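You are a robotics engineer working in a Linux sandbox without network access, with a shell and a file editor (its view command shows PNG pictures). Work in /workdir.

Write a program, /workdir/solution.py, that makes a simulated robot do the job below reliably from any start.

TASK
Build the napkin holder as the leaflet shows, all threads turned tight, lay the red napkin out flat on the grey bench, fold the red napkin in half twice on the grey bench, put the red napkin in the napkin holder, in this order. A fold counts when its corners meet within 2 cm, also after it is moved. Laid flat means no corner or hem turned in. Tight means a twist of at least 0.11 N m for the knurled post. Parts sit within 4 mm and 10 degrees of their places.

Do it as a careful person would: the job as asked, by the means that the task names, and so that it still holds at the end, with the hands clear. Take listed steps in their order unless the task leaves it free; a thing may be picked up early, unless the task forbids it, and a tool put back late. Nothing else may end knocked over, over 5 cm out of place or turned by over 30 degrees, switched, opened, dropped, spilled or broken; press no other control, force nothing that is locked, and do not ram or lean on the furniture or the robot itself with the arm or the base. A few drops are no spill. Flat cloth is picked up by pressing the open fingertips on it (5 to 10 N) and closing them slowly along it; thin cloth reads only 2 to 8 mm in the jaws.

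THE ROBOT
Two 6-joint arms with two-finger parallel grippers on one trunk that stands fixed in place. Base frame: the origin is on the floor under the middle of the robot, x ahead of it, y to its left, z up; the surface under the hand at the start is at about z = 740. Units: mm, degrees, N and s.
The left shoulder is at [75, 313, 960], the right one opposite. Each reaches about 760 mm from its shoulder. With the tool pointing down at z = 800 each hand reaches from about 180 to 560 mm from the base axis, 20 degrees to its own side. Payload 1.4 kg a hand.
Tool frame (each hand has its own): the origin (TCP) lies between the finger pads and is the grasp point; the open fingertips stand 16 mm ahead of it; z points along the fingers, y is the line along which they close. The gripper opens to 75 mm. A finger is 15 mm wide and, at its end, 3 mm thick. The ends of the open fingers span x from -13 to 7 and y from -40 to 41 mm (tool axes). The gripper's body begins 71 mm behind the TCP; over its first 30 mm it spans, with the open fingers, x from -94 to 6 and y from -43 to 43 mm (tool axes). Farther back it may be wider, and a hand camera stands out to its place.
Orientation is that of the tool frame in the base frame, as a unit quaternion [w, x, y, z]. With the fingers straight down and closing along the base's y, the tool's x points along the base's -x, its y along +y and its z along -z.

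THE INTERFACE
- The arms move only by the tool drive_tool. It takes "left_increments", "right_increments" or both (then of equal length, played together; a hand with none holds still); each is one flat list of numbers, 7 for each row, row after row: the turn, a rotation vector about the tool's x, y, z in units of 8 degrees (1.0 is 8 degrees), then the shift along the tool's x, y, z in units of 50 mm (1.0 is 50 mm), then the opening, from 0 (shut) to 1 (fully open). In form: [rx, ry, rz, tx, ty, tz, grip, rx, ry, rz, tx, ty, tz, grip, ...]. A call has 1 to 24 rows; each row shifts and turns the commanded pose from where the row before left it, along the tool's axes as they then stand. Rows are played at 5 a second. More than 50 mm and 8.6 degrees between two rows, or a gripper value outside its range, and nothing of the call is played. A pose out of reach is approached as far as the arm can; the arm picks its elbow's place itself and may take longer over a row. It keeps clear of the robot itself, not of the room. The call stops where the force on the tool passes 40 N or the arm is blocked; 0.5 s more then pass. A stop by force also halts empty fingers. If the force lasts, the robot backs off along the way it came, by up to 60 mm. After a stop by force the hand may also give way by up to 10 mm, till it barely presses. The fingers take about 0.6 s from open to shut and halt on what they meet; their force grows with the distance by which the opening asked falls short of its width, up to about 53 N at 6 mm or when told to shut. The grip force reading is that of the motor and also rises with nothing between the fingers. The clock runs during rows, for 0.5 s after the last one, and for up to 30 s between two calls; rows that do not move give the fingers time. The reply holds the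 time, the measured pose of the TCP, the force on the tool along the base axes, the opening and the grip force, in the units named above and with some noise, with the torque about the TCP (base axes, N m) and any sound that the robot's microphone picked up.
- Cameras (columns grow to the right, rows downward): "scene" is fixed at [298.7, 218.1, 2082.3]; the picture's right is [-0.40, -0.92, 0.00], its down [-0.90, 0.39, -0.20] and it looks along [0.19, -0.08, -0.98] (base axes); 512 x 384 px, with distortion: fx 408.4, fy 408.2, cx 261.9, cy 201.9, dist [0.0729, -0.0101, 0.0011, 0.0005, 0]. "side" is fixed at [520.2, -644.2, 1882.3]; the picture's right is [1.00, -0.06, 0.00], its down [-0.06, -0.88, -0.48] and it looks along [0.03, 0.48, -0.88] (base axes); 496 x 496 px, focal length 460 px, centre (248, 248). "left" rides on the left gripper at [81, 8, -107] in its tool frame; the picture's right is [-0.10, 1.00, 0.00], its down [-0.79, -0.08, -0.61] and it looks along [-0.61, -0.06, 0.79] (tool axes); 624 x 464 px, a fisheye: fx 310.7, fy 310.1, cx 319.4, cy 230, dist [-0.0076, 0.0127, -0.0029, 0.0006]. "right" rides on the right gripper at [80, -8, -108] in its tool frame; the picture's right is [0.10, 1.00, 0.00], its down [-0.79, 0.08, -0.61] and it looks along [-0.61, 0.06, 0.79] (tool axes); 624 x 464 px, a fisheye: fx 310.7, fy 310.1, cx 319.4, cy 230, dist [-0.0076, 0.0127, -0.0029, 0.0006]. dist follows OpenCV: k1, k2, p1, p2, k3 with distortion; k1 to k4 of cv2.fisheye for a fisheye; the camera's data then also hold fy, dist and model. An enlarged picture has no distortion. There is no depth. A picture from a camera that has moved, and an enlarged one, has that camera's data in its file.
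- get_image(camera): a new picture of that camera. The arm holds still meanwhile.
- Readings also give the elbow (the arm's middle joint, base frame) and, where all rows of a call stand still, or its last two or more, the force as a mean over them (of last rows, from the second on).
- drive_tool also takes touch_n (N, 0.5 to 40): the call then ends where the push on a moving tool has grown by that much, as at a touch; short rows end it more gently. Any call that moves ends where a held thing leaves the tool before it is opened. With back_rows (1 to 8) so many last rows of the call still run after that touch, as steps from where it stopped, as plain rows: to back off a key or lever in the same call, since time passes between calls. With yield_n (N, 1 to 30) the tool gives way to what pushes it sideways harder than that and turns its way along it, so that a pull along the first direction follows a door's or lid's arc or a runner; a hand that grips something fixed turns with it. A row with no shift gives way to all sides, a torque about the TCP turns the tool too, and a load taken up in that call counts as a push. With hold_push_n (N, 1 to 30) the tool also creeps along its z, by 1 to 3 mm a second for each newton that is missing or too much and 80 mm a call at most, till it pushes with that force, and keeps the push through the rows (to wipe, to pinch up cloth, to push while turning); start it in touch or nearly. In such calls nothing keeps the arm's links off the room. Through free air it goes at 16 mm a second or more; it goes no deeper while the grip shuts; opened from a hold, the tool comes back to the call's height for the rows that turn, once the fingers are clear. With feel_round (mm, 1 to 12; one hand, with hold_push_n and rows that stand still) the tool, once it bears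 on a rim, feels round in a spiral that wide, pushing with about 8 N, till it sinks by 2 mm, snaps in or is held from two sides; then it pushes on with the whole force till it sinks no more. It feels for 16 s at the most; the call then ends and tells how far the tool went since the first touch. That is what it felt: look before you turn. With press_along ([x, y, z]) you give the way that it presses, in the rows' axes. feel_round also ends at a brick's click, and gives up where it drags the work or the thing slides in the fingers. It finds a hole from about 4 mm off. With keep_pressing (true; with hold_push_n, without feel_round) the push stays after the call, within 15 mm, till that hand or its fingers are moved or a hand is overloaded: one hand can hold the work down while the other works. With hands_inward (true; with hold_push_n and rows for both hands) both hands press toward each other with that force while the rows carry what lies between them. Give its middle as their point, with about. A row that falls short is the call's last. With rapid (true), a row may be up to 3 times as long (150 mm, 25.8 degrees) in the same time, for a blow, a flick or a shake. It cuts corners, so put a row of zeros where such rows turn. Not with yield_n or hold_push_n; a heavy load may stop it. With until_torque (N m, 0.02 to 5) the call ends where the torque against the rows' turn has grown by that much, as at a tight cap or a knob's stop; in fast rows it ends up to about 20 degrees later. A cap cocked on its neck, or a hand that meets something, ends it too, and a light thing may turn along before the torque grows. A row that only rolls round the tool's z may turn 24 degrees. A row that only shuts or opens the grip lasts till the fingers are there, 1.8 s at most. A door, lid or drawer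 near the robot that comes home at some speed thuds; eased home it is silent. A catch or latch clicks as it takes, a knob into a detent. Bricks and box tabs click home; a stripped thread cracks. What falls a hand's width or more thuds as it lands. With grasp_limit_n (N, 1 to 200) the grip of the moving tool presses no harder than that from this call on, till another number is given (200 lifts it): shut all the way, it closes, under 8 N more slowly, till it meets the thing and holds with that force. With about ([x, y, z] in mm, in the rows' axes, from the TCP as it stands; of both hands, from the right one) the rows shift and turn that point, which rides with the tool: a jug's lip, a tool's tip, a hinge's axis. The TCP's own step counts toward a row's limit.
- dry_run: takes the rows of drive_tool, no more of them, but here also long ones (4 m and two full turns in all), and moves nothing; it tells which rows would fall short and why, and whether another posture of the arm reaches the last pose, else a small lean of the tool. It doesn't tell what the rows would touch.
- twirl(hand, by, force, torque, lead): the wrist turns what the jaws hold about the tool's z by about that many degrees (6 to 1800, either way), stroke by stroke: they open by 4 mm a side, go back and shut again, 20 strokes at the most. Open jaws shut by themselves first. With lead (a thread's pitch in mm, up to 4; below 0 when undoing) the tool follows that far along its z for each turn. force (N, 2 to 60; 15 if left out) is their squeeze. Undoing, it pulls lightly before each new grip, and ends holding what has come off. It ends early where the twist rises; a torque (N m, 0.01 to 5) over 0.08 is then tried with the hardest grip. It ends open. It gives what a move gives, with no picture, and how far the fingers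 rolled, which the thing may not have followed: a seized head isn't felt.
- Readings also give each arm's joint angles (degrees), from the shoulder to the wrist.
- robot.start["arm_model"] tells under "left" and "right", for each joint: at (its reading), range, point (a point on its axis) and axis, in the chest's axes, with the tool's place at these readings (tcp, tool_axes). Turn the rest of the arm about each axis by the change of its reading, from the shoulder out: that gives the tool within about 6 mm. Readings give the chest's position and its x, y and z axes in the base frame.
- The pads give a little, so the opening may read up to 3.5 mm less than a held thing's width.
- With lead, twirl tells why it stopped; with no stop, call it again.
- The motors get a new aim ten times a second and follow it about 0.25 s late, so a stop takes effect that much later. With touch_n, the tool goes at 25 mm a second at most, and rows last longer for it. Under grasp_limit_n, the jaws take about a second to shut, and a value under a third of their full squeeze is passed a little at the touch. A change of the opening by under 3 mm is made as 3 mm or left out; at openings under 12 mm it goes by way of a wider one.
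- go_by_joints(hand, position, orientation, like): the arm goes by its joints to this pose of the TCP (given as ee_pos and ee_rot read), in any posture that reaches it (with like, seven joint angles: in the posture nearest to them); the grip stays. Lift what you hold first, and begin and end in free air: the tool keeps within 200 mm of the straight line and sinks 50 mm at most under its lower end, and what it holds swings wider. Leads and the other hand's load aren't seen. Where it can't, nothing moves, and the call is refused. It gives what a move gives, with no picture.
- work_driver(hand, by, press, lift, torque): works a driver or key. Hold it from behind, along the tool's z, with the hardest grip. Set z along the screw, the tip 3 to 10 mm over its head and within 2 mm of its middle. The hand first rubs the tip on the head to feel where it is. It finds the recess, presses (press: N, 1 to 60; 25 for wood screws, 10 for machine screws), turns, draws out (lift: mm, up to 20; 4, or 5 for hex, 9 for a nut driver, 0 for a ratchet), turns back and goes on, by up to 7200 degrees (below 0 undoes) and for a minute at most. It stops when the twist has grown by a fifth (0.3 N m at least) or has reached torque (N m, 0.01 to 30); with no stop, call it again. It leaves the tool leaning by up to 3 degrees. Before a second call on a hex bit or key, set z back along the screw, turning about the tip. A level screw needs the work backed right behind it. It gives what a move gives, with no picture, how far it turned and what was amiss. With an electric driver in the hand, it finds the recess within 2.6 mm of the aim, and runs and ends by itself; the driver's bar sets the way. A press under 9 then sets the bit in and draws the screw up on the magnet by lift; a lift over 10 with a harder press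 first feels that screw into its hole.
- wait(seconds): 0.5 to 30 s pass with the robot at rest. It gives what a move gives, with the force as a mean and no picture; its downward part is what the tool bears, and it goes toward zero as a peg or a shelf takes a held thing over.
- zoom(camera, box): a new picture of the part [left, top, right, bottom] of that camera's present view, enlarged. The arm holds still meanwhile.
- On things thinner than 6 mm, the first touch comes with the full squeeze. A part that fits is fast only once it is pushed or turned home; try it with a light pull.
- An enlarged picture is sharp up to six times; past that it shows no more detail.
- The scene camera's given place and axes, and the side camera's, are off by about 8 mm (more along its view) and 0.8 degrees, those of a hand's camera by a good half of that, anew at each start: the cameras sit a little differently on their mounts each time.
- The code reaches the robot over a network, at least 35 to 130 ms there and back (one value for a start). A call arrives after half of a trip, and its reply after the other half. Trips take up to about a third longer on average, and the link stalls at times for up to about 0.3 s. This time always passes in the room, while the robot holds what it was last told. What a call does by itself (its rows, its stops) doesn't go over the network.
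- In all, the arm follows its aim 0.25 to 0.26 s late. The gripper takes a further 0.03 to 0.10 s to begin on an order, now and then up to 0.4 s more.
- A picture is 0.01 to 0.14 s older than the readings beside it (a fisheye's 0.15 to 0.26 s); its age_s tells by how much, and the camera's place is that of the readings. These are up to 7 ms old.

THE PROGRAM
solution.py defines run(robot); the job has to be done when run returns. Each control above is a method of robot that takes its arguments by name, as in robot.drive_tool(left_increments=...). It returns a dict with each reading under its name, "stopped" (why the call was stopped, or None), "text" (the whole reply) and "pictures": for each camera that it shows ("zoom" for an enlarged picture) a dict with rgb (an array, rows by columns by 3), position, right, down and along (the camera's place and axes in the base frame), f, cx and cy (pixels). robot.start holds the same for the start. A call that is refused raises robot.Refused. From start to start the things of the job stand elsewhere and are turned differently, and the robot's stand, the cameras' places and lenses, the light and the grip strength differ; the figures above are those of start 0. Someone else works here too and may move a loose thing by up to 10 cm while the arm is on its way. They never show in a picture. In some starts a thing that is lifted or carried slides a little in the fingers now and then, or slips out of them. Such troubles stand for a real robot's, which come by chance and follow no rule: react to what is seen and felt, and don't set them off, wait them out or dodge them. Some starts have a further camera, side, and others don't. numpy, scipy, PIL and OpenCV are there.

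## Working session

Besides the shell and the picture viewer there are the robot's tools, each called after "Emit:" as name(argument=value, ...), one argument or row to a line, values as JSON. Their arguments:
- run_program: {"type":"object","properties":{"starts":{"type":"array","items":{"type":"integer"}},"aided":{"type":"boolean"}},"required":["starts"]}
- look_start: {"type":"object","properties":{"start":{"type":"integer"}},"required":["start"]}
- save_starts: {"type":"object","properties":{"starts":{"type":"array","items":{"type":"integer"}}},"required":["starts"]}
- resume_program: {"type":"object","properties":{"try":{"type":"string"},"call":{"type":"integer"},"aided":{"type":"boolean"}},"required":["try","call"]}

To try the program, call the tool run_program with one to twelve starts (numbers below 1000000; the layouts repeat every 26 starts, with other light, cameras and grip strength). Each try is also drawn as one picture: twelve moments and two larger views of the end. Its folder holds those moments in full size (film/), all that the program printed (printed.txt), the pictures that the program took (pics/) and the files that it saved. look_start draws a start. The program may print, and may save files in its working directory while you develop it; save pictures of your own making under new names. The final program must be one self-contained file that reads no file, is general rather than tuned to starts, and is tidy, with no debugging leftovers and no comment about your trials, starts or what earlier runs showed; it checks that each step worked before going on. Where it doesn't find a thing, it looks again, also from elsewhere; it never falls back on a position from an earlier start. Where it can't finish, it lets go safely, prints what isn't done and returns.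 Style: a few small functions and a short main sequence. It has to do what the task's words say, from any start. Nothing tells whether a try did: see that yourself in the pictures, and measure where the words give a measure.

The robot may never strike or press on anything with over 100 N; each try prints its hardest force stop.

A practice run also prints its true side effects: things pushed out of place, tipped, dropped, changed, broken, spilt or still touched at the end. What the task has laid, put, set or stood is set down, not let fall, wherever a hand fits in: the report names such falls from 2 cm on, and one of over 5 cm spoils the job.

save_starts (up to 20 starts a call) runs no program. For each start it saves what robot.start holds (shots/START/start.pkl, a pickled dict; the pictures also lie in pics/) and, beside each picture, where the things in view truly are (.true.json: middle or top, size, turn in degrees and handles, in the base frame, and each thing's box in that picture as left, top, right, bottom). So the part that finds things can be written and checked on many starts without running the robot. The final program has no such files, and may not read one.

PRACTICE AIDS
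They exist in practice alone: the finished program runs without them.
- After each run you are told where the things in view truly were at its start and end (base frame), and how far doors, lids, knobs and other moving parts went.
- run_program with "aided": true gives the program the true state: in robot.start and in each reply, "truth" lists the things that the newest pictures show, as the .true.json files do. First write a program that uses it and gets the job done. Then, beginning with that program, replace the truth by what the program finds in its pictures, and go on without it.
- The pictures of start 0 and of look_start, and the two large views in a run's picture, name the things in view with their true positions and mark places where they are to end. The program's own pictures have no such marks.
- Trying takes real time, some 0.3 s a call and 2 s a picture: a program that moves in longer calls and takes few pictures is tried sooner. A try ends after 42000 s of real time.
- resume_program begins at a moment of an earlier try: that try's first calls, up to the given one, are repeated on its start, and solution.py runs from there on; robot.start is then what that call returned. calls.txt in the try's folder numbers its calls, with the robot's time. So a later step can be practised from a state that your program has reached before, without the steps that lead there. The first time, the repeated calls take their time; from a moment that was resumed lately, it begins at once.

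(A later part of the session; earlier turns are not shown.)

```bash
cd /workdir; sed -n 1,330p src/f_assemble.py
```

```text
# ---------------------------------------------------------------- taking parts and passing them on

LOOK_BACK = 70.0
RUN_IN = (0.0, 12.0, 30.0, LOOK_BACK)
MEETING_PLACES = box((340, 410), (-50, 30, 110), (870, 920))
ALL_ATTITUDES = attitudes(range(0, 106, 15))
SCREW_SQUEEZE, TIGHT = 36.0, 0.19  # N, and N m


def backed(tools, by):
    return tools @ shift(z=-by)


def seat_margins(room, part, grips):
    """For each turn of a part and each of some grips, the margin of reach and room at its seat."""
    hand, kind = room.rig.right, part.kind
    tools = (room.holder @ part.seat @ kind.turns)[:, None] @ grips
    slack = np.minimum(hand.slack(tools), hand.slack(moved(tools, 45 * Z)))
    gaps = room.clearance(hand, tools, kind.widths[0] + 12, [part], other=False, load=False)
    return np.minimum(slack, 3 * gaps.reshape(slack.shape))


def seating_grips(room, part):
    """The numbers of the grips with which the right hand can seat a part, and how good each is."""
    grips = part.kind.grips[:part.kind.last]
    margins = seat_margins(room, part, grips).max(0)
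    numbers = np.flatnonzero(margins > min(4, margins.max() - 6))
    askew = 40 * (1 + grips[:, 2, 2]) + 25 * np.abs(grips[:, 2, 1] - 0.13) + np.abs(grips[:, 1, 3]) / 5
    return numbers, (np.minimum(margins, 8) - askew)[numbers]


def gaps_beside(kind, grasp, width, numbers):
    """For some grips, the least gap to a hand that holds the part, while the one comes in and the other goes."""
    grips, taken = grasp @ kind.grips[numbers], kind.widths[0]
    moments = [(backed(grips, b), taken + 12, width) for b in RUN_IN] + [(grips, taken, width)]
    moments += [(shift(z=b) @ grips, taken, width + 10) for b in (0, 15, 40)]
    return np.min([ball_gap(place_balls(tools, hand_balls(theirs)), hand_balls(mine)) for tools, theirs, mine in moments], 0)


def plan_meeting(room, giver, part, grasp, width, numbers, merits):
    """The best (score, giver's pose, taker's grip) for passing a part on."""
    taker, kind = room.rig.other(giver), part.kind
    gaps = gaps_beside(kind, grasp, width, numbers)
    wide = gaps > np.clip(gaps.max() - 2, -2, 4)
    numbers, merits = numbers[wide], (merits + np.minimum(gaps, 9) + 0.6 * np.minimum(gaps, 18) - 12)[wide]
    best = (-np.inf, None, None)
    tools = (np.array([pose(p) for p in MEETING_PLACES])[:, None] @ ALL_ATTITUDES).reshape(-1, 4, 4) @ pose(-carry(grasp, kind.middle))
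    own = np.minimum(giver.slack(tools), giver.slack(backed(tools, 50)))
    tools, own = tools[own > 7][::2], own[own > 7][::2]
    theirs = (tools @ grasp)[:, None] @ kind.grips[numbers]
    slack = np.minimum(own[:, None], np.minimum(taker.slack(theirs), taker.slack(backed(theirs, LOOK_BACK))))
    downward = -(theirs @ taker.mount)[..., 2, 2]
    scores = np.where(slack > 4, np.minimum(slack, 14) + merits + 8 * downward + room.whims(slack.shape), -np.inf)
    for i, k in zip(*np.unravel_index(np.argsort(-scores, None)[:400:5], scores.shape)):
        if scores[i, k] <= best[0]:
            break
        mine, look = arm_balls(giver, tools[i], width), backed(theirs[i, k], LOOK_BACK)
        big = mine[mine[:, 3] > 15]
        gap = min(ball_gap(balls[balls[:, 3] > 15], big) for balls in (arm_balls(taker, t, JAW_SPAN) for t in (theirs[i, k], look)))
        gap = min(gap, ball_gap(place_balls(backed(look, 50), hand_balls(JAW_SPAN)), big) - 20)
        gap = min(gap, room.clearance(giver, [tools[i], backed(tools[i], 50)], other=False, load=False).min() - 10,
                  room.clearance(taker, [theirs[i, k], look], JAW_SPAN, [part], other=False).min() - 10)
        middle = carry(tools[i] @ grasp, kind.middle)
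        behind = middle + np.outer(np.arange(30, 330, 25), unit(middle - at(look @ taker.mount)))
        backdrop = min(ball_gap(np.c_[behind, np.zeros(len(behind))], big), *(block.distance(behind).min() for block in TRUNK))
        score = scores[i, k] + min(gap - 12, 0) + 0.3 * min(backdrop - 30, 0)
        if gap > 2 and score > best[0]:
            best = (score, tools[i], numbers[k])
    return best


def pick_margins(room, hand, part, without=()):
    """For each of a part's grips, the margin of reach and room where the part lies, and the opening to come with."""
    kind = part.kind
    tools = part.pose @ kind.grips
    slack = np.minimum(hand.slack(tools) - 2, np.minimum(hand.slack(backed(tools, LOOK_BACK)), hand.slack(moved(tools, 50 * Z))))
    margins, openings = np.full(len(tools), -np.inf), kind.widths + 14
    for width, spare in itertools.product(set(kind.widths), (14, 8)):
        some = np.flatnonzero((kind.widths == width) & (slack > 1) & (tools[:, 2, 2] < -0.3))
        moments = [(0, 0), (0, width)] + [(b, width + (spare if b < LOOK_BACK else 30)) for b in RUN_IN]
        gaps = np.min([room.clearance(hand, backed(tools[some], b), opening, [part, *without], other=False) - 0.1 * b for b, opening in moments], 0)
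        margin = np.minimum(np.minimum(0.7 * slack[some], 2 * gaps + 4), 6) - (14 - spare) / 3 - 2 * (kind.depths[some] > 11)
        openings[some] = np.where(margin > margins[some], width + spare, openings[some])
        margins[some] = np.maximum(margin, margins[some])
    return margins, openings


def choose_pick(room, hand, part, wanted):
    """The best (score, grip, opening) for picking a part up, so that it can go on to one of the wanted grips of the right hand."""
    kind, (numbers, merits) = part.kind, wanted
    margins, openings = pick_margins(room, hand, part)
    scores = np.where(margins > -2 - 2 * room.mishaps, margins - 2 * (part.pose @ kind.grips)[:, 2, 2] + room.whims(len(margins)) / 3, -np.inf)
    if norm(at(hand.aim) - part.middle) < 150:
        scores -= np.array([apart(hand.aim, t) for t in backed(part.pose @ kind.grips, LOOK_BACK)]) @ (1 / 40, 1 / 12)
    best, tried = (-np.inf, None, None), 0
    for n in np.argsort(-scores):
        if scores[n] <= best[0] or tried == 12:
            break
        score = scores[n] - 9 * (hand is room.rig.left or n not in numbers)
        if hand is room.rig.left and gaps_beside(kind, inv(kind.grips[n]), kind.widths[n], numbers).max() > 6:
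            tried += 1
            score += np.clip(plan_meeting(room, hand, part, inv(kind.grips[n]), kind.widths[n], numbers, merits)[0] / 4 + 2, 0, 9)
        if score > best[0]:
            best = (score, n, openings[n])
    return best


def run_in(hand, tool, opening):
    """Go the last of the way to a grip along the fingers."""
    hand.go(backed(tool, 28), opening=opening)
    hand.settle(backed(tool, 28), 1.5, 3)
    hand.go(hand.aim @ shift(z=26), 9)
    hand.settle(tool, 0.8, 4)


def close_on(room, hand, part, number, opening):
    tool, width = part.pose @ part.kind.grips[number], part.kind.widths[number]
    run_in(hand, tool, opening)
    if apart(hand.pose, tool)[0] > 7 or not width - 5 < hand.jaws(0) < width + 3:
        hand.jaws(opening)
        hand.go(backed(tool, LOOK_BACK))
        raise Mishap(f"the {hand.name} hand missed a {part.kind.name}")
    grasp, part.on_board = inv(hand.pose) @ part.pose, False
    hand.part, hand.grip, hand.grasp = part, number, shift(y=-carry(grasp, at(part.kind.grips[number]))[1]) @ grasp


def lift_out(room, hand, part, in_stands):
    """Lift a gripped part, and return the way. One that lies under something is drawn out sideways; one in stands is rocked so as not to jam."""
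    ways = [[70 * Z]]
    if abs(part.pose[2, 2]) < 0.6:
        ways += [[5 * Z, 5 * Z + far * turn(Z, a)[:3, 0], 70 * Z + far * turn(Z, a)[:3, 0]] for far in (15, 35, 60) for a in range(0, 360, 30)]

    def path(way):
        stops = [hand.aim] + [moved(hand.aim, by) for by in way]
        return [p for a, b in zip(stops, stops[1:]) for p in hand.line(b, 9, a)]

    def merit(way):
        poses = np.array(path(way))
        gaps = room.clearance(hand, moved(poses, 3 * Z), hand.width, other=False)
        return np.minimum(gaps - 2.5, 0).sum() + np.minimum(hand.slack(poses), 0).sum() - 0.1 * len(poses)

    poses = [hand.aim] + path(max(ways, key=merit))
    rocking = [moved(hand.aim, 1.8 * i * Z) @ turn(Y, 2.5 * np.sin(i * np.pi / 2)) for i in range(1, 17)]
    hand.follow(rocking + poses[4:] if in_stands else poses[1:])
    return poses


def swung(rail, view):
    """The pose of a held rail, which may have swung round its bar and slid along it between the fingers."""
    light = np.log(cv2.GaussianBlur(view.rgb.astype(np.float32), (0, 0), 1).mean(-1) + 20)
    backdrop, hand = cv2.morphologyEx(light, cv2.MORPH_CLOSE, disc(17)), np.zeros(light.shape, np.uint8)
    for solid in gripper(view.width):
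        cv2.fillConvexPoly(hand, cv2.convexHull(np.int32(view.project(carry(view.tool, solid.points)))), 1)
    thin = (np.clip(2 * (backdrop - light), 0, 1) - 0.5) * np.clip(2 * (backdrop - np.median(light[hand > 0])) - 0.7, 0, 1) * (hand == 0)
    wire = np.concatenate([np.linspace(a, b, int(norm(b - a)), endpoint=False) for a, b in zip(WIRE, WIRE[1:])])

    def changed(swing, slide):
        return rail.pose @ shift(0, slide, 56) @ turn(Y, swing) @ shift(z=-56)

    def merit(change):
        cells = view.project(carry(changed(*change), wire))
        cells = cells[view.inside(cells)]
        column, row = cells[np.unique(cells // 7 @ (1, 1000), return_index=True)[1]].round().astype(int).T
        return thin[row, column].sum() - min(abs(change[0]) / 7, 2.5) - abs(change[1]) / 16

    return changed(*max(itertools.product(range(-135, 136, 3), range(-30, 31, 2)), key=merit))


def check_grasp(room, hand):
    """See how the part sits in the fingers; tells whether that is about as it was taken."""
    part = hand.part
    if hand.width < 1:
        hand.part = None
        raise Mishap(f"a {part.kind.name} slipped out of the {hand.name} hand")
    view, best = hand.picture(), 0.0
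    if part.kind is RAIL:
        part.pose = swung(part, view)
        hand.grasp = inv(hand.pose) @ part.pose
    for mm in (2, 7):
        share, found = match(room, part, enlarge(room, view, part, 2 * mm + 3), (mm, 0.5, mm), (3, 2.5 * mm, 3), hand.pose)
        best = max(best, share)
        if share > 0.62:
            part.pose, hand.grasp = found, inv(hand.pose) @ found
            break
    return best > 0.38


def grounded(room, part, view):
    """A part's pose, slid along the line of sight to the height at which it must lie or stand."""
    resting = room.board @ part.stand if part.on_board else bedded(room, part.kind, part.pose)
    ray = part.middle - at(view.pose)
    return moved(part.pose, ray * np.clip(carry(resting, part.kind.middle)[2] - part.middle[2], -3, 3) / min(ray[2], -0.6 * norm(ray)))


def look_closely(room, part, view):
    """The pose of a part that a hand is about to take; None if it lies elsewhere nearby, where it is then noted."""
    share, board = sight_board(room, view) if part.on_board else (0, None)
    last = part.pose
    for part.pose, mm in ([(board @ part.stand, 6)] if share > 0.7 else []) + [(last, 6), (last, 14)]:
        if measure(room, part, view, (mm, mm, mm / 2), 8):
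            return grounded(room, part, view)
    require(not part.on_board and spot(room, part, view, view), f"a {part.kind.name} is not where it was")


def take(room, hand, part, number, opening):
    """Grip a part and lift it; see that it comes up, and that the parts board does not."""
    in_stands = part.on_board and part.kind is RAIL
    close_on(room, hand, part, number, opening)
    way = lift_out(room, hand, part, in_stands)
    if not check_grasp(room, hand) or (in_stands and sight_board(room, hand.picture())[0] < 0.66):
        hand.follow(way[::-1])
        release(room, hand)
        raise Mishap(f"a {part.kind.name} does not come up as it should")


def pick_up(room, part):
    """Take a loose part with the hand that can best."""
    wanted, seen = seating_grips(room, part), None
    for _ in range(4):
        if seen is None:
            hand = max(room.rig.hands, key=lambda h: choose_pick(room, h, part, wanted)[0] + 1.5 * room.whims(None))
            park(room, room.rig.other(hand))
        score, number, opening = choose_pick(room, hand, part, wanted)
        print("   pick", hand.name, score, number, opening)
        require(number is not None, f"no hand can get at a {part.kind.name}")
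        look = backed(part.pose @ part.kind.grips[number], LOOK_BACK)
        if seen is not None and np.all(np.array(apart(look, hand.pose)) < (25, 17)):
            part.pose = seen
            return take(room, hand, part, number, opening)
        travel(room, hand, look, opening + 16)
        seen = look_closely(room, part, hand.picture())
        if not part.on_board and part.pose[2, 2] < 0.9:
            part.pose = bedded(room, part.kind, part.pose)
    raise Mishap(f"a {part.kind.name} does not lie still")


def first_to_take(room, part):
    """The part itself, or a rail that stands so close over it that the fingers do not get at it."""
    def margin(*without):
        return max(pick_margins(room, hand, part, without)[0].max() for hand in room.rig.hands)

    rails = [p for p in room.parts if p.kind is RAIL and p.on_board and part.kind is POST]
    if rails and (now := margin()) < min(room.mishaps, 4) - 1:
        return max([(now + 3, part)] + [(margin(rail), rail) for rail in rails], key=lambda option: option[0])[1]
    return part


def release(room, hand, spare=10.0):
    hand.part = None
    hand.jaws(hand.width + spare, grasp_limit_n=200)
    hand.go(backed(hand.aim, 45))


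def put_down(room, hand):
    """Lay the held part on an open spot of the bench, toward the left hand's side, and see how it has come to lie."""
    part = hand.part
    balls = np.r_[hand_balls(hand.width + 10), place_balls(hand.grasp, part.balls)]
    tools = ATTITUDES.copy()
    tools[:, :2, 3] = -(tools @ hand.grasp @ pose(part.kind.middle))[:, :2, 3]
    tools[:, 2, 3] = BENCH_Z + 3 - (place_balls(tools, balls) @ [0, 0, 1, -1]).min(1)
    heights = (tools @ hand.grasp @ pose(part.kind.middle))[:, 2, 3]
    spots = box(range(240, 561, 40), range(-440, 481, 40), (0,))
    tools = np.concatenate([moved(tools[heights < heights.min() + 6], spot) for spot in spots[within(spots, room.bench, BENCH_SIZE / 2 - 70)]])
    tools = tools[np.minimum(hand.slack(tools), hand.slack(backed(tools, 45))) > 4]
    points = place_balls(tools @ hand.grasp, part.balls[::3])[..., :3]
    free = np.min([block.distance(points) for block in TRUNK + room.obstacles([part])[len(room.fixtures()):]], (0, 2))
    for tool in tools[np.argsort(norm(tools[:, :2, 3] - (380, 200)) / 12 - np.minimum(free, 55) + room.whims(len(tools)))[:600]]:
        if room.clearance(hand, moved(tool, 12 * Z), hand.width + 10, other=False)[0] > 12:
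            park(room, room.rig.other(hand))
            travel(room, hand, moved(tool, 30 * Z))
            hand.settle(tool, 1.5)
            release(room, hand)
            return search(room, part)
    raise Mishap(f"there is no room to put a {part.kind.name} down")


def pass_on(room, part):
    """Give a part from the left hand to the right, in a grip that can seat it."""
    giver, taker = room.rig.hands
    score, tool, number = plan_meeting(room, giver, part, giver.grasp, giver.width, *seating_grips(room, part))
    print("   meeting", score, number)
    if tool is None:
        return put_down(room, giver)
    park(room, taker)
    travel(room, giver, tool)
    require(check_grasp(room, giver), f"a {part.kind.name} has shifted in the left hand")
    opening = part.kind.widths[number] + 12
    travel(room, taker, backed(part.pose @ part.kind.grips[number], LOOK_BACK), opening + 20)
    giver.part = None
    try:
        if giver.width < 1 or not measure(room, part, taker.picture(), 6, 1.5):
            raise Mishap(f"the right hand does not see the {part.kind.name}")
        close_on(room, taker, part, number, opening)
        if giver.jaws(giver.width + 10) < giver.opening - 4:
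            giver.jaws(0)
            release(room, taker)
            raise Mishap("the fingers of the two hands are in each other's way")
    except Mishap:
        giver.part = part
        raise
    giver.go(backed(giver.aim, 50))
    park(room, giver)


# ---------------------------------------------------------------- seating the parts

def sight_holder(room, view, hiding=(), reaches=NEAR_SEARCH):
    """The holder's pose as a hand's camera sees it, and that sight."""
    camera, holder = [view.tool, view.hand.mount], Unknown(room.holder, (reaches[0] / 3,) * 2 + (2,), (0.5, 0.5, reaches[0] / 10))
    hiding = own_hand(view, camera) + [([holder, p.seat], p.kind.solids) for p in room.parts if p.fast] + list(hiding)
    sight = Sight(view, camera, [holder], HOLDER, hiding)
    share = fit([sight], [holder], reaches)
    trace(sight, f"holder {share:.2f}")
    if share < 0.55:
        raise Mishap("the holder is not where it was")
    place_holder(room, holder.value)
    return holder, sight


def watch(room, part, seat):
    """Bring the left hand's camera to see a seat from the side, which the right hand's sees from above."""
    left, right = room.rig.hands
    point = carry(seat, (0, 0, 30))
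    tools = lookouts(room, left, point, (330, 400, 480, 580, 700), 815)
    gazes, ranges = gaze_of(left, tools, point), norm((tools @ left.mount)[:, :3, 3] - point)
    sideways = 1 if part.kind is POST else np.minimum(np.abs(gazes @ seat[:3, 0]), 0.75)
    merits = sideways - np.abs(gazes[:, 2] + 0.4) - ranges / 600 - np.abs(left.joints(tools) - left.joints(left.aim)).sum(1) / 3000
    for tool in tools[np.argsort(-merits)[:60:15]]:
```

```bash
cd /workdir; tail -40 runs/141_start27/log.txt | cut -c1-200; ls runs/141_start27/film | head -20; cd dev; ../py - <<'E'
from util import *
C=calls('141_start27')
print(len(C))
for i in range(578,596):
    n,a,r=C[i]
    if 'left_ee_pos' in r:
        print(i,n,{k:(len(v)//7 if isinstance(v,list) else v) for k,v in a.items()},r['left_ee_pos'],r['left_joint angles'],r['left_grip_width'],r['left_wrist_force'],r['right_ee_pos'],r['right_grip_width'],(r['stopped'] or '')[:100])
        t=r['text']; 
        for k in ('reach','block','clear'):
            if k in t: j=t.find(k); print('     ',t[max(0,j-100):j+200].replace('\n',' ')); break
E
```

```text
   meeting 16.09520196705725 57
   t168 rail 1.00 a0
   t169 rail 0.91 a0
       err [ 0.1  0.2 -0.5] tilt 23/24
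STORY [the left hand is blocked]
Trying again: the left hand is blocked.
[checkpoint fit a rail: call 584]
STORY [the left hand is blocked]
Trying again: the left hand is blocked.
[checkpoint fit a rail: call 587]
STORY [the left hand is blocked]
Trying again: the left hand is blocked.
[checkpoint fit a rail: call 590]
STORY [the left hand is blocked]
Trying again: the left hand is blocked.
[checkpoint fit a rail: call 593]
STORY [the left hand is blocked]
Trying again: the left hand is blocked.
[checkpoint fit a rail: call 596]
STORY [the left hand is blocked]
Trying again: the left hand is blocked.
[checkpoint fit a rail: call 599]
STORY [the left hand is blocked]
Trying again: the left hand is blocked.
[checkpoint fit a rail: call 602]
STORY [the left hand is blocked]
Trying again: the left hand is blocked.
[checkpoint fit a rail: call 605]
STORY [the left hand is blocked]
Trying again: the left hand is blocked.
[checkpoint fit a rail: call 608]
STORY [the left hand is blocked]
Trying again: the left hand is blocked.
[checkpoint fit a rail: call 611]
STORY [the left hand is blocked]
Trying again: the left hand is blocked.
Not done: building the holder, and laying out, folding and stowing the napkin (I could not fit a rail).
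STORY END
[a post is nowhere to be seen] [a post is nowhere to be seen] drag [the left hand missed a post] [the left hand is blocked] [the left hand is blocked] [the left hand is blocked] [the left hand is bloc

00_0s.png
01_74s.png
02_104s.png
03_164s.png
04_223s.png
05_230s.png
06_278s.png
07_310s.png
08_428s.png
09_596s.png
10_665s.png
11_753s.png
622
578 drive_tool {'right_increments': 1} [375.5, -107.5, 883.2] [68.0, 47.5, 0.0, 76.9, 32.3, 132.9, -56.1] 5.2 [-0.4, 0.5, -0.8] [401.0, -67.1, 892.7] 17.5 
579 drive_tool {'right_increments': 2} [375.5, -107.6, 883.2] [68.0, 47.4, 0.0, 76.9, 32.3, 132.8, -56.2] 5.2 [-0.3, 0.7, -1.4] [401.1, -66.8, 891.6] 5.0 
580 drive_tool {'left_increments': 2} [375.5, -107.6, 884.0] [68.0, 47.3, 0.0, 76.9, 32.3, 132.8, -56.1] 15.2 [-0.5, -0.4, -0.4] [401.1, -66.8, 891.5] 5.0 
581 drive_tool {'left_increments': 2} [342.2, -106.9, 923.2] [71.8, 42.1, 0.0, 76.7, 40.6, 134.6, -51.6] 15.2 [0.6, -5.6, -0.3] [401.1, -66.8, 891.5] 5.0 
582 drive_tool {'left_increments': 24} [395.9, 114.8, 878.9] [46.9, 22.4, 0.0, 112.5, 27.0, 124.9, -40.5] 15.2 [-2.3, -1.4, 0.8] [412.6, -61.4, 891.0] 5.0 
      s: [46.9, 22.4, 0.0, 112.5, 27.0, 124.9, -40.5] left_elbow: [142.0, 212.0, 1204.2] left hand out of reach, approached as far as the arm can: row 9 (row 9: the arm would meet the other arm; short by 23.0 mm and 5.0 degrees) right_ee_pos: [412.6, -61.4, 891.0] right_ee_rot: [0.098, -0.558, 0.813, 0.13
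583 drive_tool {'left_increments': 18} [395.9, 114.8, 878.8] [46.9, 22.4, 0.0, 112.5, 27.0, 124.9, -40.5] 15.2 [-2.2, -1.3, 0.5] [412.6, -61.4, 890.9] 5.0 
      s: [46.9, 22.4, 0.0, 112.5, 27.0, 124.9, -40.5] left_elbow: [142.0, 212.0, 1204.2] left hand out of reach, approached as far as the arm can: row 1 (row 1: the arm would meet the other arm; short by 35.0 mm and 7.0 degrees) right_ee_pos: [412.6, -61.4, 890.9] right_ee_rot: [0.098, -0.558, 0.813, 0.13
584 drive_tool {'left_increments': 18} [395.9, 114.9, 878.8] [46.9, 22.4, 0.0, 112.5, 27.0, 124.9, -40.5] 15.2 [-1.8, -1.6, 0.5] [412.6, -61.5, 890.9] 5.0 
      s: [46.9, 22.4, 0.0, 112.5, 27.0, 124.9, -40.5] left_elbow: [142.0, 212.0, 1204.2] left hand out of reach, approached as far as the arm can: row 1 (row 1: the arm would meet the other arm; short by 36.0 mm and 7.0 degrees) right_ee_pos: [412.6, -61.5, 890.9] right_ee_rot: [0.098, -0.558, 0.813, 0.13
585 drive_tool {'left_increments': 18} [396.0, 114.9, 878.8] [46.9, 22.4, 0.0, 112.5, 27.0, 124.9, -40.5] 15.2 [-2.1, -1.9, 0.4] [412.6, -61.5, 890.8] 5.0 
      s: [46.9, 22.4, 0.0, 112.5, 27.0, 124.9, -40.5] left_elbow: [142.0, 212.0, 1204.2] left hand out of reach, approached as far as the arm can: row 1 (row 1: the arm would meet the other arm; short by 35.0 mm and 7.0 degrees) right_ee_pos: [412.6, -61.5, 890.8] right_ee_rot: [0.098, -0.558, 0.813, 0.13
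586 drive_tool {'left_increments': 18} [396.0, 115.0, 878.8] [46.9, 22.4, 0.0, 112.5, 27.0, 124.9, -40.5] 15.2 [-2.2, -2.1, 0.8] [412.5, -61.5, 890.8] 5.0 
      s: [46.9, 22.4, 0.0, 112.5, 27.0, 124.9, -40.5] left_elbow: [142.0, 212.0, 1204.2] left hand out of reach, approached as far as the arm can: row 1 (row 1: the arm would meet the other arm; short by 34.0 mm and 7.0 degrees) right_ee_pos: [412.5, -61.5, 890.8] right_ee_rot: [0.098, -0.558, 0.813, 0.13
587 drive_tool {'left_increments': 18} [396.0, 115.0, 878.8] [46.8, 22.4, 0.0, 112.5, 27.0, 124.9, -40.5] 15.2 [-2.7, -2.2, 0.9] [412.5, -61.5, 890.7] 5.0 
      s: [46.8, 22.4, 0.0, 112.5, 27.0, 124.9, -40.5] left_elbow: [142.0, 212.0, 1204.2] left hand out of reach, approached as far as the arm can: row 1 (row 1: the arm would meet the other arm; short by 35.0 mm and 7.0 degrees) right_ee_pos: [412.5, -61.5, 890.7] right_ee_rot: [0.098, -0.558, 0.813, 0.13
588 drive_tool {'left_increments': 18} [396.1, 115.1, 878.9] [46.8, 22.4, 0.0, 112.5, 27.0, 124.9, -40.5] 15.2 [-2.6, -1.6, 0.6] [412.5, -61.5, 890.7] 5.0 
      s: [46.8, 22.4, 0.0, 112.5, 27.0, 124.9, -40.5] left_elbow: [142.0, 212.0, 1204.2] left hand out of reach, approached as far as the arm can: row 1 (row 1: the arm would meet the other arm; short by 36.0 mm and 7.0 degrees) right_ee_pos: [412.5, -61.5, 890.7] right_ee_rot: [0.098, -0.558, 0.813, 0.13
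589 drive_tool {'left_increments': 18} [396.1, 115.2, 878.9] [46.8, 22.4, 0.0, 112.5, 27.0, 124.9, -40.5] 15.2 [-2.1, -1.8, 0.8] [412.5, -61.6, 890.6] 5.0 
      s: [46.8, 22.4, 0.0, 112.5, 27.0, 124.9, -40.5] left_elbow: [142.0, 212.0, 1204.2] left hand out of reach, approached as far as the arm can: row 1 (row 1: the arm would meet the other arm; short by 35.0 mm and 7.0 degrees) right_ee_pos: [412.5, -61.6, 890.6] right_ee_rot: [0.098, -0.558, 0.813, 0.13
590 drive_tool {'left_increments': 18} [396.1, 115.2, 878.9] [46.8, 22.4, 0.0, 112.5, 27.0, 124.9, -40.5] 15.2 [-1.6, -1.5, 1.3] [412.5, -61.6, 890.6] 5.0 
      s: [46.8, 22.4, 0.0, 112.5, 27.0, 124.9, -40.5] left_elbow: [142.0, 212.0, 1204.2] left hand out of reach, approached as far as the arm can: row 1 (row 1: the arm would meet the other arm; short by 35.0 mm and 7.0 degrees) right_ee_pos: [412.5, -61.6, 890.6] right_ee_rot: [0.098, -0.558, 0.813, 0.13
591 drive_tool {'left_increments': 18} [396.2, 115.3, 878.9] [46.8, 22.4, 0.0, 112.5, 27.0, 124.9, -40.5] 15.2 [-1.5, -2.1, -0.1] [412.5, -61.6, 890.6] 5.0 
      s: [46.8, 22.4, 0.0, 112.5, 27.0, 124.9, -40.5] left_elbow: [142.0, 212.0, 1204.2] left hand out of reach, approached as far as the arm can: row 1 (row 1: the arm would meet the other arm; short by 34.0 mm and 7.0 degrees) right_ee_pos: [412.5, -61.6, 890.6] right_ee_rot: [0.098, -0.558, 0.813, 0.13
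592 drive_tool {'left_increments': 18} [396.2, 115.3, 878.9] [46.8, 22.4, 0.0, 112.5, 27.0, 124.9, -40.5] 15.2 [-2.2, -2.1, 0.3] [412.4, -61.6, 890.5] 5.0 
      s: [46.8, 22.4, 0.0, 112.5, 27.0, 124.9, -40.5] left_elbow: [142.0, 212.0, 1204.2] left hand out of reach, approached as far as the arm can: row 1 (row 1: the arm would meet the other arm; short by 35.0 mm and 7.0 degrees) right_ee_pos: [412.4, -61.6, 890.5] right_ee_rot: [0.098, -0.557, 0.813, 0.13
593 drive_tool {'left_increments': 18} [396.0, 115.2, 878.8] [46.8, 22.4, 0.0, 112.5, 27.0, 124.9, -40.5] 15.2 [-1.9, -1.9, 0.7] [412.4, -61.6, 890.5] 5.0 
      s: [46.8, 22.4, 0.0, 112.5, 27.0, 124.9, -40.5] left_elbow: [142.0, 212.0, 1204.2] left hand out of reach, approached as far as the arm can: row 1 (row 1: the arm would meet the other arm; short by 33.0 mm and 7.0 degrees) right_ee_pos: [412.4, -61.6, 890.5] right_ee_rot: [0.098, -0.557, 0.813, 0.13
594 drive_tool {'left_increments': 18} [396.0, 115.2, 878.8] [46.8, 22.4, 0.0, 112.5, 27.0, 124.9, -40.5] 15.2 [-2.6, -2.5, 0.7] [412.5, -61.6, 890.4] 5.0 
      s: [46.8, 22.4, 0.0, 112.5, 27.0, 124.9, -40.5] left_elbow: [142.0, 212.0, 1204.2] left hand out of reach, approached as far as the arm can: row 1 (row 1: the arm would meet the other arm; short by 36.0 mm and 7.0 degrees) right_ee_pos: [412.5, -61.6, 890.4] right_ee_rot: [0.098, -0.557, 0.813, 0.13
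595 drive_tool {'left_increments': 18} [396.1, 115.3, 878.8] [46.8, 22.4, 0.0, 112.5, 27.0, 124.9, -40.5] 15.2 [-1.9, -1.3, 0.0] [412.5, -61.6, 890.4] 5.0 
      s: [46.8, 22.4, 0.0, 112.5, 27.0, 124.9, -40.5] left_elbow: [142.0, 212.0, 1204.2] left hand out of reach, approached as far as the arm can: row 1 (row 1: the arm would meet the other arm; short by 34.0 mm and 7.0 degrees) right_ee_pos: [412.5, -61.6, 890.4] right_ee_rot: [0.098, -0.557, 0.813, 0.13
```

```bash
cd /workdir; ls runs/141_start27/*.png | head; ls runs | tail -5; cd dev; ../py - <<'E'
from util import *
room=ck('141_start27',584); rig=room.rig
L,R=rig.hands
print(L.pose,R.pose,sep='\n'); print(np.degrees(1)*0, L.offsets,R.offsets,L.base,R.base)
a,b=arm_balls(L,L.pose,15),arm_balls(R,R.aim,5)
D=norm(a[:,None,:3]-b[:,:3])-a[:,None,3]-b[:,3]
for k in np.argsort(D,None)[:6]:
    i,j=np.unravel_index(k,D.shape); print(D[i,j],i,len(a),a[i],j,b[j], carry(inv(L.pose),a[i,:3]), carry(inv(R.aim),b[j,:3]))
print(room.clearance(L,[L.pose]))
g=[np.concatenate([*map(place_balls, arm_frames(h.side, h.joints(t))[1:], GUARDS)]) for h,t in ((L,L.pose),(R,R.pose))]
print(ball_gap(*g))
print(hand_balls(15))
E
cd ..; rm -f a.png; cp runs/141_start27/film/11_753s.png a.png
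```

```text
runs/141_start27/film.png
148_start2
149_start2
150_start2
151_start2
152_start3
[[ -0.11   0.83   0.55 402.02]
 [  0.98  -0.     0.21 119.62]
 [  0.18   0.56  -0.81 875.94]
 [  0.     0.     0.     1.  ]]
[[ -0.3   -0.95   0.09 411.31]
 [ -0.87   0.31   0.38 -50.75]
 [ -0.38   0.04  -0.92 897.9 ]
 [  0.     0.     0.     1.  ]]
0.0 [-0.51  0.71 -0.17  1.9  -2.01 -4.35] [ 0.32 -0.   -0.05 -5.76  0.55 -1.29] [8.61 0.66 3.48] [-22.8   -2.38   4.77]
19.71701012084724 78 104 [389.49  27.48 947.26  17.  ] 66 [411.83  -2.61 979.16  12.5 ] [-76.  30. -84.] [-79.5  15.  -60. ]
26.044255214988233 78 104 [389.49  27.48 947.26  17.  ] 68 [406.15 -19.   972.7   12.5 ] [-76.  30. -84.] [-61.  15. -60.]
30.2474806956279 78 104 [389.49  27.48 947.26  17.  ] 58 [403.35 -28.7  953.94  11.  ] [-76.  30. -84.] [-45.   13.5 -46. ]
31.833755637543433 78 104 [389.49  27.48 947.26  17.  ] 78 [ 395.33   -9.59 1001.35   17.  ] [-76.  30. -84.] [-76.  30. -84.]
37.07713188129928 78 104 [389.49  27.48 947.26  17.  ] 70 [400.48 -35.38 966.25  12.5 ] [-76.  30. -84.] [-42.5  15.  -60. ]
37.27767692920658 87 104 [ 308.29   38.63 1013.75   46.  ] 78 [ 395.33   -9.59 1001.35   17.  ] [ -44.    0. -180.] [-76.  30. -84.]
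[1.2]
23.04569207084407
[[  -5.5     9.     14.      1.5 ]
 [  -5.5    -9.     14.      1.5 ]
 [  -1.83    9.     14.      1.5 ]
 [  -1.83   -9.     14.      1.5 ]
 [   1.83    9.     14.      1.5 ]
 [   1.83   -9.     14.      1.5 ]
 [   5.5     9.     14.      1.5 ]
 [   5.5    -9.     14.      1.5 ]
 [  -9.75    9.75    7.      2.25]
 [  -9.75   -9.75    7.      2.25]
 [  -4.92    9.75    7.      2.25]
 [  -4.92   -9.75    7.      2.25]
 [  -0.08    9.75    7.      2.25]
 [  -0.08   -9.75    7.      2.25]
 [   4.75    9.75    7.      2.25]
 [   4.75   -9.75    7.      2.25]
 [ -14.25   10.25    0.      2.75]
 [ -14.25  -10.25    0.      2.75]
 [  -9.62   10.25    0.      2.75]
 [  -9.62  -10.25    0.      2.75]
 [  -5.     10.25    0.      2.75]
 [  -5.    -10.25    0.      2.75]
 [  -0.38   10.25    0.      2.75]
 [  -0.38  -10.25    0.      2.75]
 [   4.25   10.25    0.      2.75]
 [   4.25  -10.25    0.      2.75]
 [ -21.25   11.25  -10.      3.75]
 [ -21.25  -11.25  -10.      3.75]
 [ -16.35   11.25  -10.      3.75]
 [ -16.35  -11.25  -10.      3.75]
 [ -11.45   11.25  -10.      3.75]
 [ -11.45  -11.25  -10.      3.75]
 [  -6.55   11.25  -10.      3.75]
 [  -6.55  -11.25  -10.      3.75]
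 [  -1.65   11.25  -10.      3.75]
 [  -1.65  -11.25  -10.      3.75]
 [   3.25   11.25  -10.      3.75]
 [   3.25  -11.25  -10.      3.75]
 [ -27.25   13.25  -20.      5.75]
 [ -27.25  -13.25  -20.      5.75]
 [ -20.12   13.25  -20.      5.75]
 [ -20.12  -13.25  -20.      5.75]
 [ -13.     13.25  -20.      5.75]
 [ -13.    -13.25  -20.      5.75]
 [  -5.88   13.25  -20.      5.75]
 [  -5.88  -13.25  -20.      5.75]
 [   1.25   13.25  -20.      5.75]
 [   1.25  -13.25  -20.      5.75]
 [ -34.     15.5   -32.      8.  ]
 [ -34.    -15.5   -32.      8.  ]
 [ -25.75   15.5   -32.      8.  ]
 [ -25.75  -15.5   -32.      8.  ]
 [ -17.5    15.5   -32.      8.  ]
 [ -17.5   -15.5   -32.      8.  ]
 [  -9.25   15.5   -32.      8.  ]
 [  -9.25  -15.5   -32.      8.  ]
 [  -1.     15.5   -32.      8.  ]
 [  -1.    -15.5   -32.      8.  ]
 [ -45.     18.5   -46.     11.  ]
 [ -45.    -18.5   -46.     11.  ]
 [ -31.33   18.5   -46.     11.  ]
 [ -31.33  -18.5   -46.     11.  ]
 [ -17.67   18.5   -46.     11.  ]
 [ -17.67  -18.5   -46.     11.  ]
 [  -4.     18.5   -46.     11.  ]
 [  -4.    -18.5   -46.     11.  ]
 [ -79.5    20.    -60.     12.5 ]
 [ -79.5   -20.    -60.     12.5 ]
 [ -61.     20.    -60.     12.5 ]
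 [ -61.    -20.    -60.     12.5 ]
 [ -42.5    20.    -60.     12.5 ]
 [ -42.5   -20.    -60.     12.5 ]
 [ -24.     20.    -60.     12.5 ]
 [ -24.    -20.    -60.     12.5 ]
 [  -5.5    20.    -60.     12.5 ]
 [  -5.5   -20.    -60.     12.5 ]
 [ -76.    -30.    -84.     17.  ]
 [ -76.      0.    -84.     17.  ]
 [ -76.     30.    -84.     17.  ]
 [ -44.    -30.    -84.     17.  ]
 [ -44.      0.    -84.     17.  ]
 [ -44.     30.    -84.     17.  ]
 [ -12.    -30.    -84.     17.  ]
 [ -12.      0.    -84.     17.  ]
 [ -12.     30.    -84.     17.  ]
 [ -44.      0.   -115.     34.  ]
 [ -44.      0.   -145.     34.  ]
 [ -44.      0.   -180.     46.  ]
 [ -44.      0.   -225.     50.  ]
 [  10.      0.   -120.     10.  ]
 [  30.      0.   -120.     10.  ]
 [  50.      0.   -120.     10.  ]
 [  70.      0.   -120.     10.  ]
 [  90.      0.   -118.     28.  ]]
```

View /workdir/a.png

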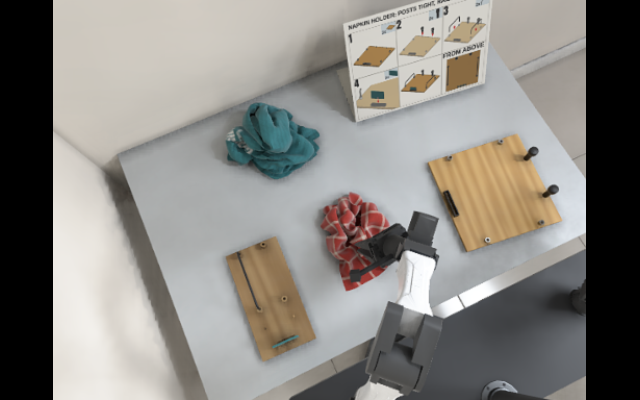

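```bash
cd /workdir; grep -n "stopped\]" runs/141_start*/log.txt | grep -v "touch\|grown\|torque" | cut -c9-210 | head -60
```

```text
_start26/log.txt:236:   [704 stopped] stopped in row 6 (right hand): the held thing left the tool; the commanded pose is now the measured one
_start28/log.txt:35:   [104 stopped] stopped in row 8 (left hand): the held thing left the tool; the commanded pose is now the measured one
_start28/log.txt:420:   [1145 stopped] stopped in row 3 (right hand): the held thing left the tool; the commanded pose is now the measured one
_start28/log.txt:451:   [1168 stopped] stopped in row 4 (left hand): the held thing left the tool; the commanded pose is now the measured one
_start29/log.txt:510:   [1326 stopped] stopped in row 6 (left hand): the held thing left the tool; the commanded pose is now the measured one
_start29/log.txt:713:   [1727 stopped] stopped in row 6 (right hand): the held thing left the tool; the commanded pose is now the measured one
_start30/log.txt:503:   [1231 stopped] stopped in row 12 (left hand): the held thing left the tool; the commanded pose is now the measured one
_start30/log.txt:520:   [1250 stopped] stopped in row 4 (left hand): the held thing left the tool; the commanded pose is now the measured one
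_start30/log.txt:555:   [1352 stopped] stopped in row 4 (right hand): the held thing left the tool; the commanded pose is now the measured one
_start31/log.txt:224:   [625 stopped] stopped in row 4 (right hand): the held thing left the tool; the commanded pose is now the measured one
_start31/log.txt:248:   [665 stopped] stopped in row 5 (left hand): the held thing left the tool; the commanded pose is now the measured one
_start31/log.txt:260:   [711 stopped] stopped in row 6 (left hand): the held thing left the tool; the commanded pose is now the measured one
_start31/log.txt:353:   [910 stopped] stopped in row 6 (right hand): the held thing left the tool; the commanded pose is now the measured one
_start31/log.txt:652:   [1640 stopped] stopped in row 6 (right hand): the held thing left the tool; the commanded pose is now the measured one
_start31/log.txt:654:   [1657 stopped] stopped in row 6 (right hand): the held thing left the tool; the commanded pose is now the measured one
_start31/log.txt:657:   [1675 stopped] stopped in row 5 (right hand): the held thing left the tool; the commanded pose is now the measured one
_start32/log.txt:69:   [223 stopped] stopped in row 14 (right hand): the held thing left the tool; the commanded pose is now the measured one
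_start32/log.txt:109:   [368 stopped] stopped in row 6 (left hand): the held thing left the tool; the commanded pose is now the measured one
_start32/log.txt:442:   [1297 stopped] stopped in row 4 (right hand): the force on the tool passed its limit at 132 N (the readings are from after the stop); the commanded pose is now the m
_start32/log.txt:719:   [1901 stopped] stopped in row 4 (right hand): the held thing left the tool; the commanded pose is now the measured one
_start33/log.txt:381:   [1067 stopped] stopped in row 4 (left hand): the force on the tool passed its limit at 82 N (the readings are from after the stop); the commanded pose is now the mea
_start33/log.txt:504:   [1304 stopped] stopped in row 5 (right hand): the held thing left the tool; the commanded pose is now the measured one
_start33/log.txt:554:   [1382 stopped] stopped in row 2 (left hand): the force on the tool passed its limit at 50 N (the readings are from after the stop); the commanded pose is now the mea
_start33/log.txt:555:   [1384 stopped] stopped in row 1 (left hand): the force on the tool passed its limit at 46 N (the readings are from after the stop); the commanded pose is now the mea
_start33/log.txt:741:   [1812 stopped] stopped in row 5 (left hand): the held thing left the tool; the commanded pose is now the measured one
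_start35/log.txt:200:   [520 stopped] stopped in row 3 (right hand): the held thing left the tool; the commanded pose is now the measured one
_start35/log.txt:342:   [822 stopped] stopped in row 3 (left hand): the held thing left the tool; the commanded pose is now the measured one
_start35/log.txt:412:   [988 stopped] stopped in row 6 (left hand): the held thing left the tool; the commanded pose is now the measured one
_start35/log.txt:530:   [1200 stopped] stopped in row 2 (left hand): the held thing left the tool; the commanded pose is now the measured one
_start35/log.txt:627:   [1402 stopped] stopped in row 3 (left hand): the held thing left the tool; the commanded pose is now the measured one
_start37/log.txt:364:   [920 stopped] stopped in row 6 (right hand): the held thing left the tool; the commanded pose is now the measured one
_start37/log.txt:415:   [1058 stopped] stopped in row 6 (right hand): the held thing left the tool; the commanded pose is now the measured one
_start39/log.txt:273:   [717 stopped] stopped in row 3 (left hand): the held thing left the tool; the commanded pose is now the measured one
_start39/log.txt:413:   [1018 stopped] stopped in row 5 (right hand): the held thing left the tool; the commanded pose is now the measured one
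_start39/log.txt:438:   [1094 stopped] stopped in row 6 (left hand): the held thing left the tool; the commanded pose is now the measured one
_start39/log.txt:603:   [1427 stopped] stopped in row 4 (left hand): the held thing left the tool; the commanded pose is now the measured one
_start42/log.txt:251:   [736 stopped] stopped in row 2 (right hand): the held thing left the tool; the commanded pose is now the measured one
_start42/log.txt:335:   [938 stopped] stopped in row 6 (right hand): the held thing left the tool; the commanded pose is now the measured one
_start42/log.txt:383:   [1051 stopped] stopped in row 6 (left hand): the held thing left the tool; the commanded pose is now the measured one
_start42/log.txt:397:   [1088 stopped] stopped in row 4 (right hand): the held thing left the tool; the commanded pose is now the measured one
_start42/log.txt:412:   [1128 stopped] stopped in row 9 (right hand): the held thing left the tool; the commanded pose is now the measured one
_start42/log.txt:422:   [1150 stopped] stopped in row 4 (left hand): the held thing left the tool; the commanded pose is now the measured one
_start42/log.txt:435:   [1186 stopped] stopped in row 5 (right hand): the held thing left the tool; the commanded pose is now the measured one
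```

```bash
cd /workdir; sed -n 425,446p runs/141_start32/log.txt | cut -c1-160; sed -n 368,384p runs/141_start33/log.txt | cut -c1-160; cd dev; cat > hard.py <<'E'
from util import *
import re,sys
def show(run,n,back=3):
    C=calls(run); k=max(int(x) for x in re.findall(r'call (\d+)\]',open(f'/workdir/runs/{run}/log.txt').read()) if int(x)<n)
    room=ck(run,k); rig=room.rig
    print('holder',at(room.holder),heading(room.holder[:3,0]),'board',at(room.board))
    for i in range(n-back,n+2):
        nm,a,r=C[i]
        if 'left_ee_pos' not in r: continue
        print(i,nm,{k:(len(v)//7 if isinstance(v,list) else v) for k,v in a.items()},r.get('heard'))
        for h in rig.hands:
            h.update(r); T=h.pose
            print('    ',h.name,carry(T,FINGERTIPS),'z',T[:3,2],'x',T[:3,0],r[h.name+'_joint angles'],h.force,room.clearance(h,[T],3,other=False))
    print(C[n][2]['text'][:500])
    return room,C
if __name__=='__main__': show(sys.argv[1],int(sys.argv[2]),2)
E
../py hard.py 141_start32 1297; ../py hard.py 141_start33 1067
```

```text
n04 open 0.85 share 0.85 size [349. 378.]: sim 1404 real 1786 call 1233
STORY 4:85
STORY s
ST from 348 495 x-230   -2  262   -0 y  37 -246  -20  249 z -1  -1   0  -1 3 [388. -11. 742.] [388. -11. 742.]
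[checkpoint lay the napkin out flat: call 1240]
ST laid 368 520 x-239   -4  266    3 y  35 -257   -7  263 z -1  -1   1  -1
[checkpoint n05: call 1244]
n05 open 0.94 share 0.94 size [369. 383.]: sim 1429 real 1812 call 1244
STORY 5:94
   hold [ 203. -197.] [ 573. -208.] 0.59 0.88 326 88 True inf
   hold [ 203. -197.] [ 573. -208.] 0.59 0.88 326 88 False 49.53121133909509
   hold [ 573. -208.] [ 224. -198.] 0.88 0.41 296 88 False 46.999425555808195
STORY r
ST from 368 520 x-352   22   25 -352 y-156 -186  182  177 z -1  -1   1  -1 50 [ 390. -174.  742.] [569. -10. 810.]
   pinched 1.5 [('left', 0.0), ('right', 2.2)]
   pinched 3.0 [('left', 0.0)]
   pinched 0.0 [('left', 2.0)]
   [1297 stopped] stopped in row 4 (right hand): the force on the tool passed its limit at 132 N (the readings are from after the stop); the commanded pose is n
   down [2.0, 1.8]
[checkpoint lay the napkin out flat: call 1300]
ST laid 230 450 x 215    8   46  257 y-238 -156  179   87 z 13   8   1  -1
[checkpoint n06: call 1306]
STORY s
ST from 354 518 x 265    4 -253   -1 y  11  250   21 -253 z -1  -1   6  -1 0 [395.  75. 742.] [395.  75. 742.]
[checkpoint lay the napkin out flat: call 1041]
ST laid 355 519 x 264    5 -255    3 y  10  252   13 -256 z -1  -1   6  -1
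[checkpoint n05: call 1045]
n05 open 0.97 share 0.98 size [376. 379.]: sim 1342 real 1623 call 1045
STORY 5:97
   hold [552. 280.] [178. 230.] 0.88 0.83 351 -83 True inf
   hold [552. 280.] [178. 230.] 0.88 0.83 351 -83 False 40.240327959516755
STORY r
ST from 355 519 x  29 -326 -346   26 y 184  178 -174 -188 z -1  -1   6  -1 40 [369. 227. 742.] [529.  90. 810.]
   seen left [0 2] 0.99463195 0.8067626953125
   pinched 1.5 [('left', 2.0), ('right', 1.6)]
   [1067 stopped] stopped in row 4 (left hand): the force on the tool passed its limit at 82 N (the readings are from after the stop); the commanded pose is now
   down [2.0, 1.6]
[checkpoint lay the napkin out flat: call 1070]
ST laid 239 418 x  -3  166  266   30 y 171  193 -149 -185 z -1  -1   6  -1
holder [ 367.82 -396.07  740.  ] -173.15678029032432 board [403.94 334.18 740.  ]
1295 wait {'seconds': 1.0} None
     left [ 268.24  145.76 1113.19] z [ 0.41 -0.17 -0.9 ] x [-0.42  0.84 -0.35] [46.9, -6.7, 0.0, 78.3, 84.4, 101.4, -17.9] [ 0.34 -1.39  0.81] [143.88]
     right [ 276.63 -164.04 1080.41] z [ 0.39 -0.04 -0.92] x [-0.78  0.52 -0.35] [31.3, -10.7, 0.0, 88.1, 84.0, 103.3, 61.9] [1.03 1.15 1.02] [127.17]
1296 drive_tool {'left_increments': 2, 'right_increments': 2} None
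     left [ 269.32  146.33 1093.25] z [ 0.35 -0.13 -0.93] x [-0.44  0.85 -0.29] [46.1, -4.5, 0.0, 80.2, 84.6, 100.4, -17.9] [-0.7 -1.6  1.2] [151.92]
     right [ 271.95 -164.43 1061.25] z [ 0.36 -0.06 -0.93] x [-0.8   0.5  -0.33] [31.7, -11.1, 0.0, 92.7, 82.3, 103.3, 62.1] [2.3 4.5 4.2] [125.17]
1297 drive_tool {'left_increments': 4, 'right_increments': 4, 'rapid': True} None
     left [536.49 141.79 803.12] z [ 0.24  0.1  -0.97] x [-0.48  0.87 -0.03] [26.5, 62.3, 0.0, 47.9, 60.2, 102.3, -37.5] [ 3.6 -2.1 -1.5] [62.61]
     right [ 510.97 -154.02  757.16] z [ 0.42 -0.12 -0.9 ] x [-0.78  0.46 -0.43] [18.6, 43.5, 0.0, 95.5, 19.1, 104.4, 46.1] [ 2.1  1.6 -0.2] [14.81]
1298 drive_tool {'left_increments': 4, 'right_increments': 4} None
     left [555.72 149.08 761.45] z [ 0.26  0.1  -0.96] x [-0.5   0.86 -0.05] [25.0, 68.7, 0.0, 45.1, 55.2, 102.6, -37.8] [ 4.5 -6.6  0.2] [20.79]
     right [ 545.76 -166.57  753.08] z [ 0.53 -0.14 -0.84] x [-0.71  0.47 -0.53] [16.9, 45.5, 0.0, 95.9, 9.6, 106.7, 44.7] [-2.7  1.7  2.4] [9.9]
time: 1499.5
left_ee_pos: [542.6, 128.3, 821.2]
left_ee_rot: [0.073, 0.517, 0.845, 0.114]
left_wrist_force: [3.6, -2.1, -1.5]
left_moment: [-0.07, -0.01, 0.01]
left_grip_width: 2.0
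left_grasp_force: 21.1
left_joint angles: [26.5, 62.3, 0.0, 47.9, 60.2, 102.3, -37.5]
left_elbow: [287.1, 186.9, 1082.8]
right_ee_pos: [508.6, -160.0, 768.7]
right_ee_rot: [0.224, 0.254, 0.941, -0.004]
right_wrist_force: [2.1, 1.6, -0.2]
right_moment: [0.12, -0.05, 0.05]
right_grip_width: 1.6
right_grasp_force: 18.9
r
holder [ 360.66 -288.72  740.  ] -0.4403005852700839 board [429.73 412.92 740.  ]
1065 wait {'seconds': 1.0} None
     left [ 240.76  270.37 1099.02] z [ 0.49  0.13 -0.86] x [ 0.06 -0.99 -0.11] [8.3, -38.7, 0.0, 104.1, 85.1, 98.7, 95.1] [-0.46 -0.67  0.73] [133.78]
     right [ 218.1   -73.35 1102.22] z [ 0.34  0.3  -0.89] x [-0.42 -0.79 -0.44] [61.5, -7.2, 0.0, 80.9, 80.4, 100.8, 0.2] [-0.22  1.01  0.38] [91.42]
1066 drive_tool {'left_increments': 2, 'right_increments': 2} None
     left [ 238.02  270.55 1077.08] z [ 0.44  0.13 -0.89] x [ 0.06 -0.99 -0.12] [8.5, -39.1, 0.0, 108.6, 84.0, 98.9, 95.5] [ 0.1  0.4 -0.9] [118.38]
     right [ 220.54  -72.33 1082.15] z [ 0.32  0.28 -0.9 ] x [-0.44 -0.8  -0.4 ] [60.8, -6.9, 0.0, 85.1, 77.9, 100.2, -0.1] [1.6 4.1 4.7] [93.98]
1067 drive_tool {'left_increments': 4, 'right_increments': 4, 'rapid': True} None
     left [492.69 275.44 748.3 ] z [ 0.16  0.15 -0.97] x [ 0.01 -0.99 -0.15] [1.5, 40.2, 0.0, 101.9, 27.4, 96.5, 88.4] [ 1.9 -0.5  0.6] [7.41]
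     right [504.03 -62.77 785.9 ] z [ 0.29 -0.16 -0.94] x [-0.55 -0.84 -0.03] [36.7, 63.4, 0.0, 51.2, 57.1, 109.7, -20.7] [1.7 2.3 0.1] [45.13]
1068 drive_tool {'left_increments': 3, 'right_increments': 3} None
     left [509.78 274.42 749.55] z [ 0.23  0.16 -0.96] x [ 0.03 -0.99 -0.16] [1.8, 40.3, 0.0, 102.6, 22.5, 97.0, 89.0] [ 1.7 -2.1 -0.8] [8.4]
     right [518.6  -76.37 762.92] z [ 0.29 -0.18 -0.94] x [-0.56 -0.83 -0.01] [34.7, 68.0, 0.0, 47.6, 56.5, 110.1, -22.0] [-1.5  2.1  0.2] [22.23]
time: 1377.3
left_ee_pos: [490.6, 263.5, 764.5]
left_ee_rot: [0.104, -0.688, 0.718, -0.024]
left_wrist_force: [1.9, -0.5, 0.6]
left_moment: [-0.07, -0.01, 0.03]
left_grip_width: 2.0
left_grasp_force: 37.2
left_joint angles: [1.5, 40.2, 0.0, 101.9, 27.4, 96.5, 88.4]
left_elbow: [250.9, 294.9, 1162.0]
right_ee_pos: [499.7, -60.7, 801.9]
right_ee_rot: [0.095, -0.461, 0.868, -0.159]
right_wrist_force: [1.7, 2.3, 0.1]
right_moment: [0.16, -0.01, -0.02]
right_grip_width: 1.6
right_grasp_force: 59.8
ri
```

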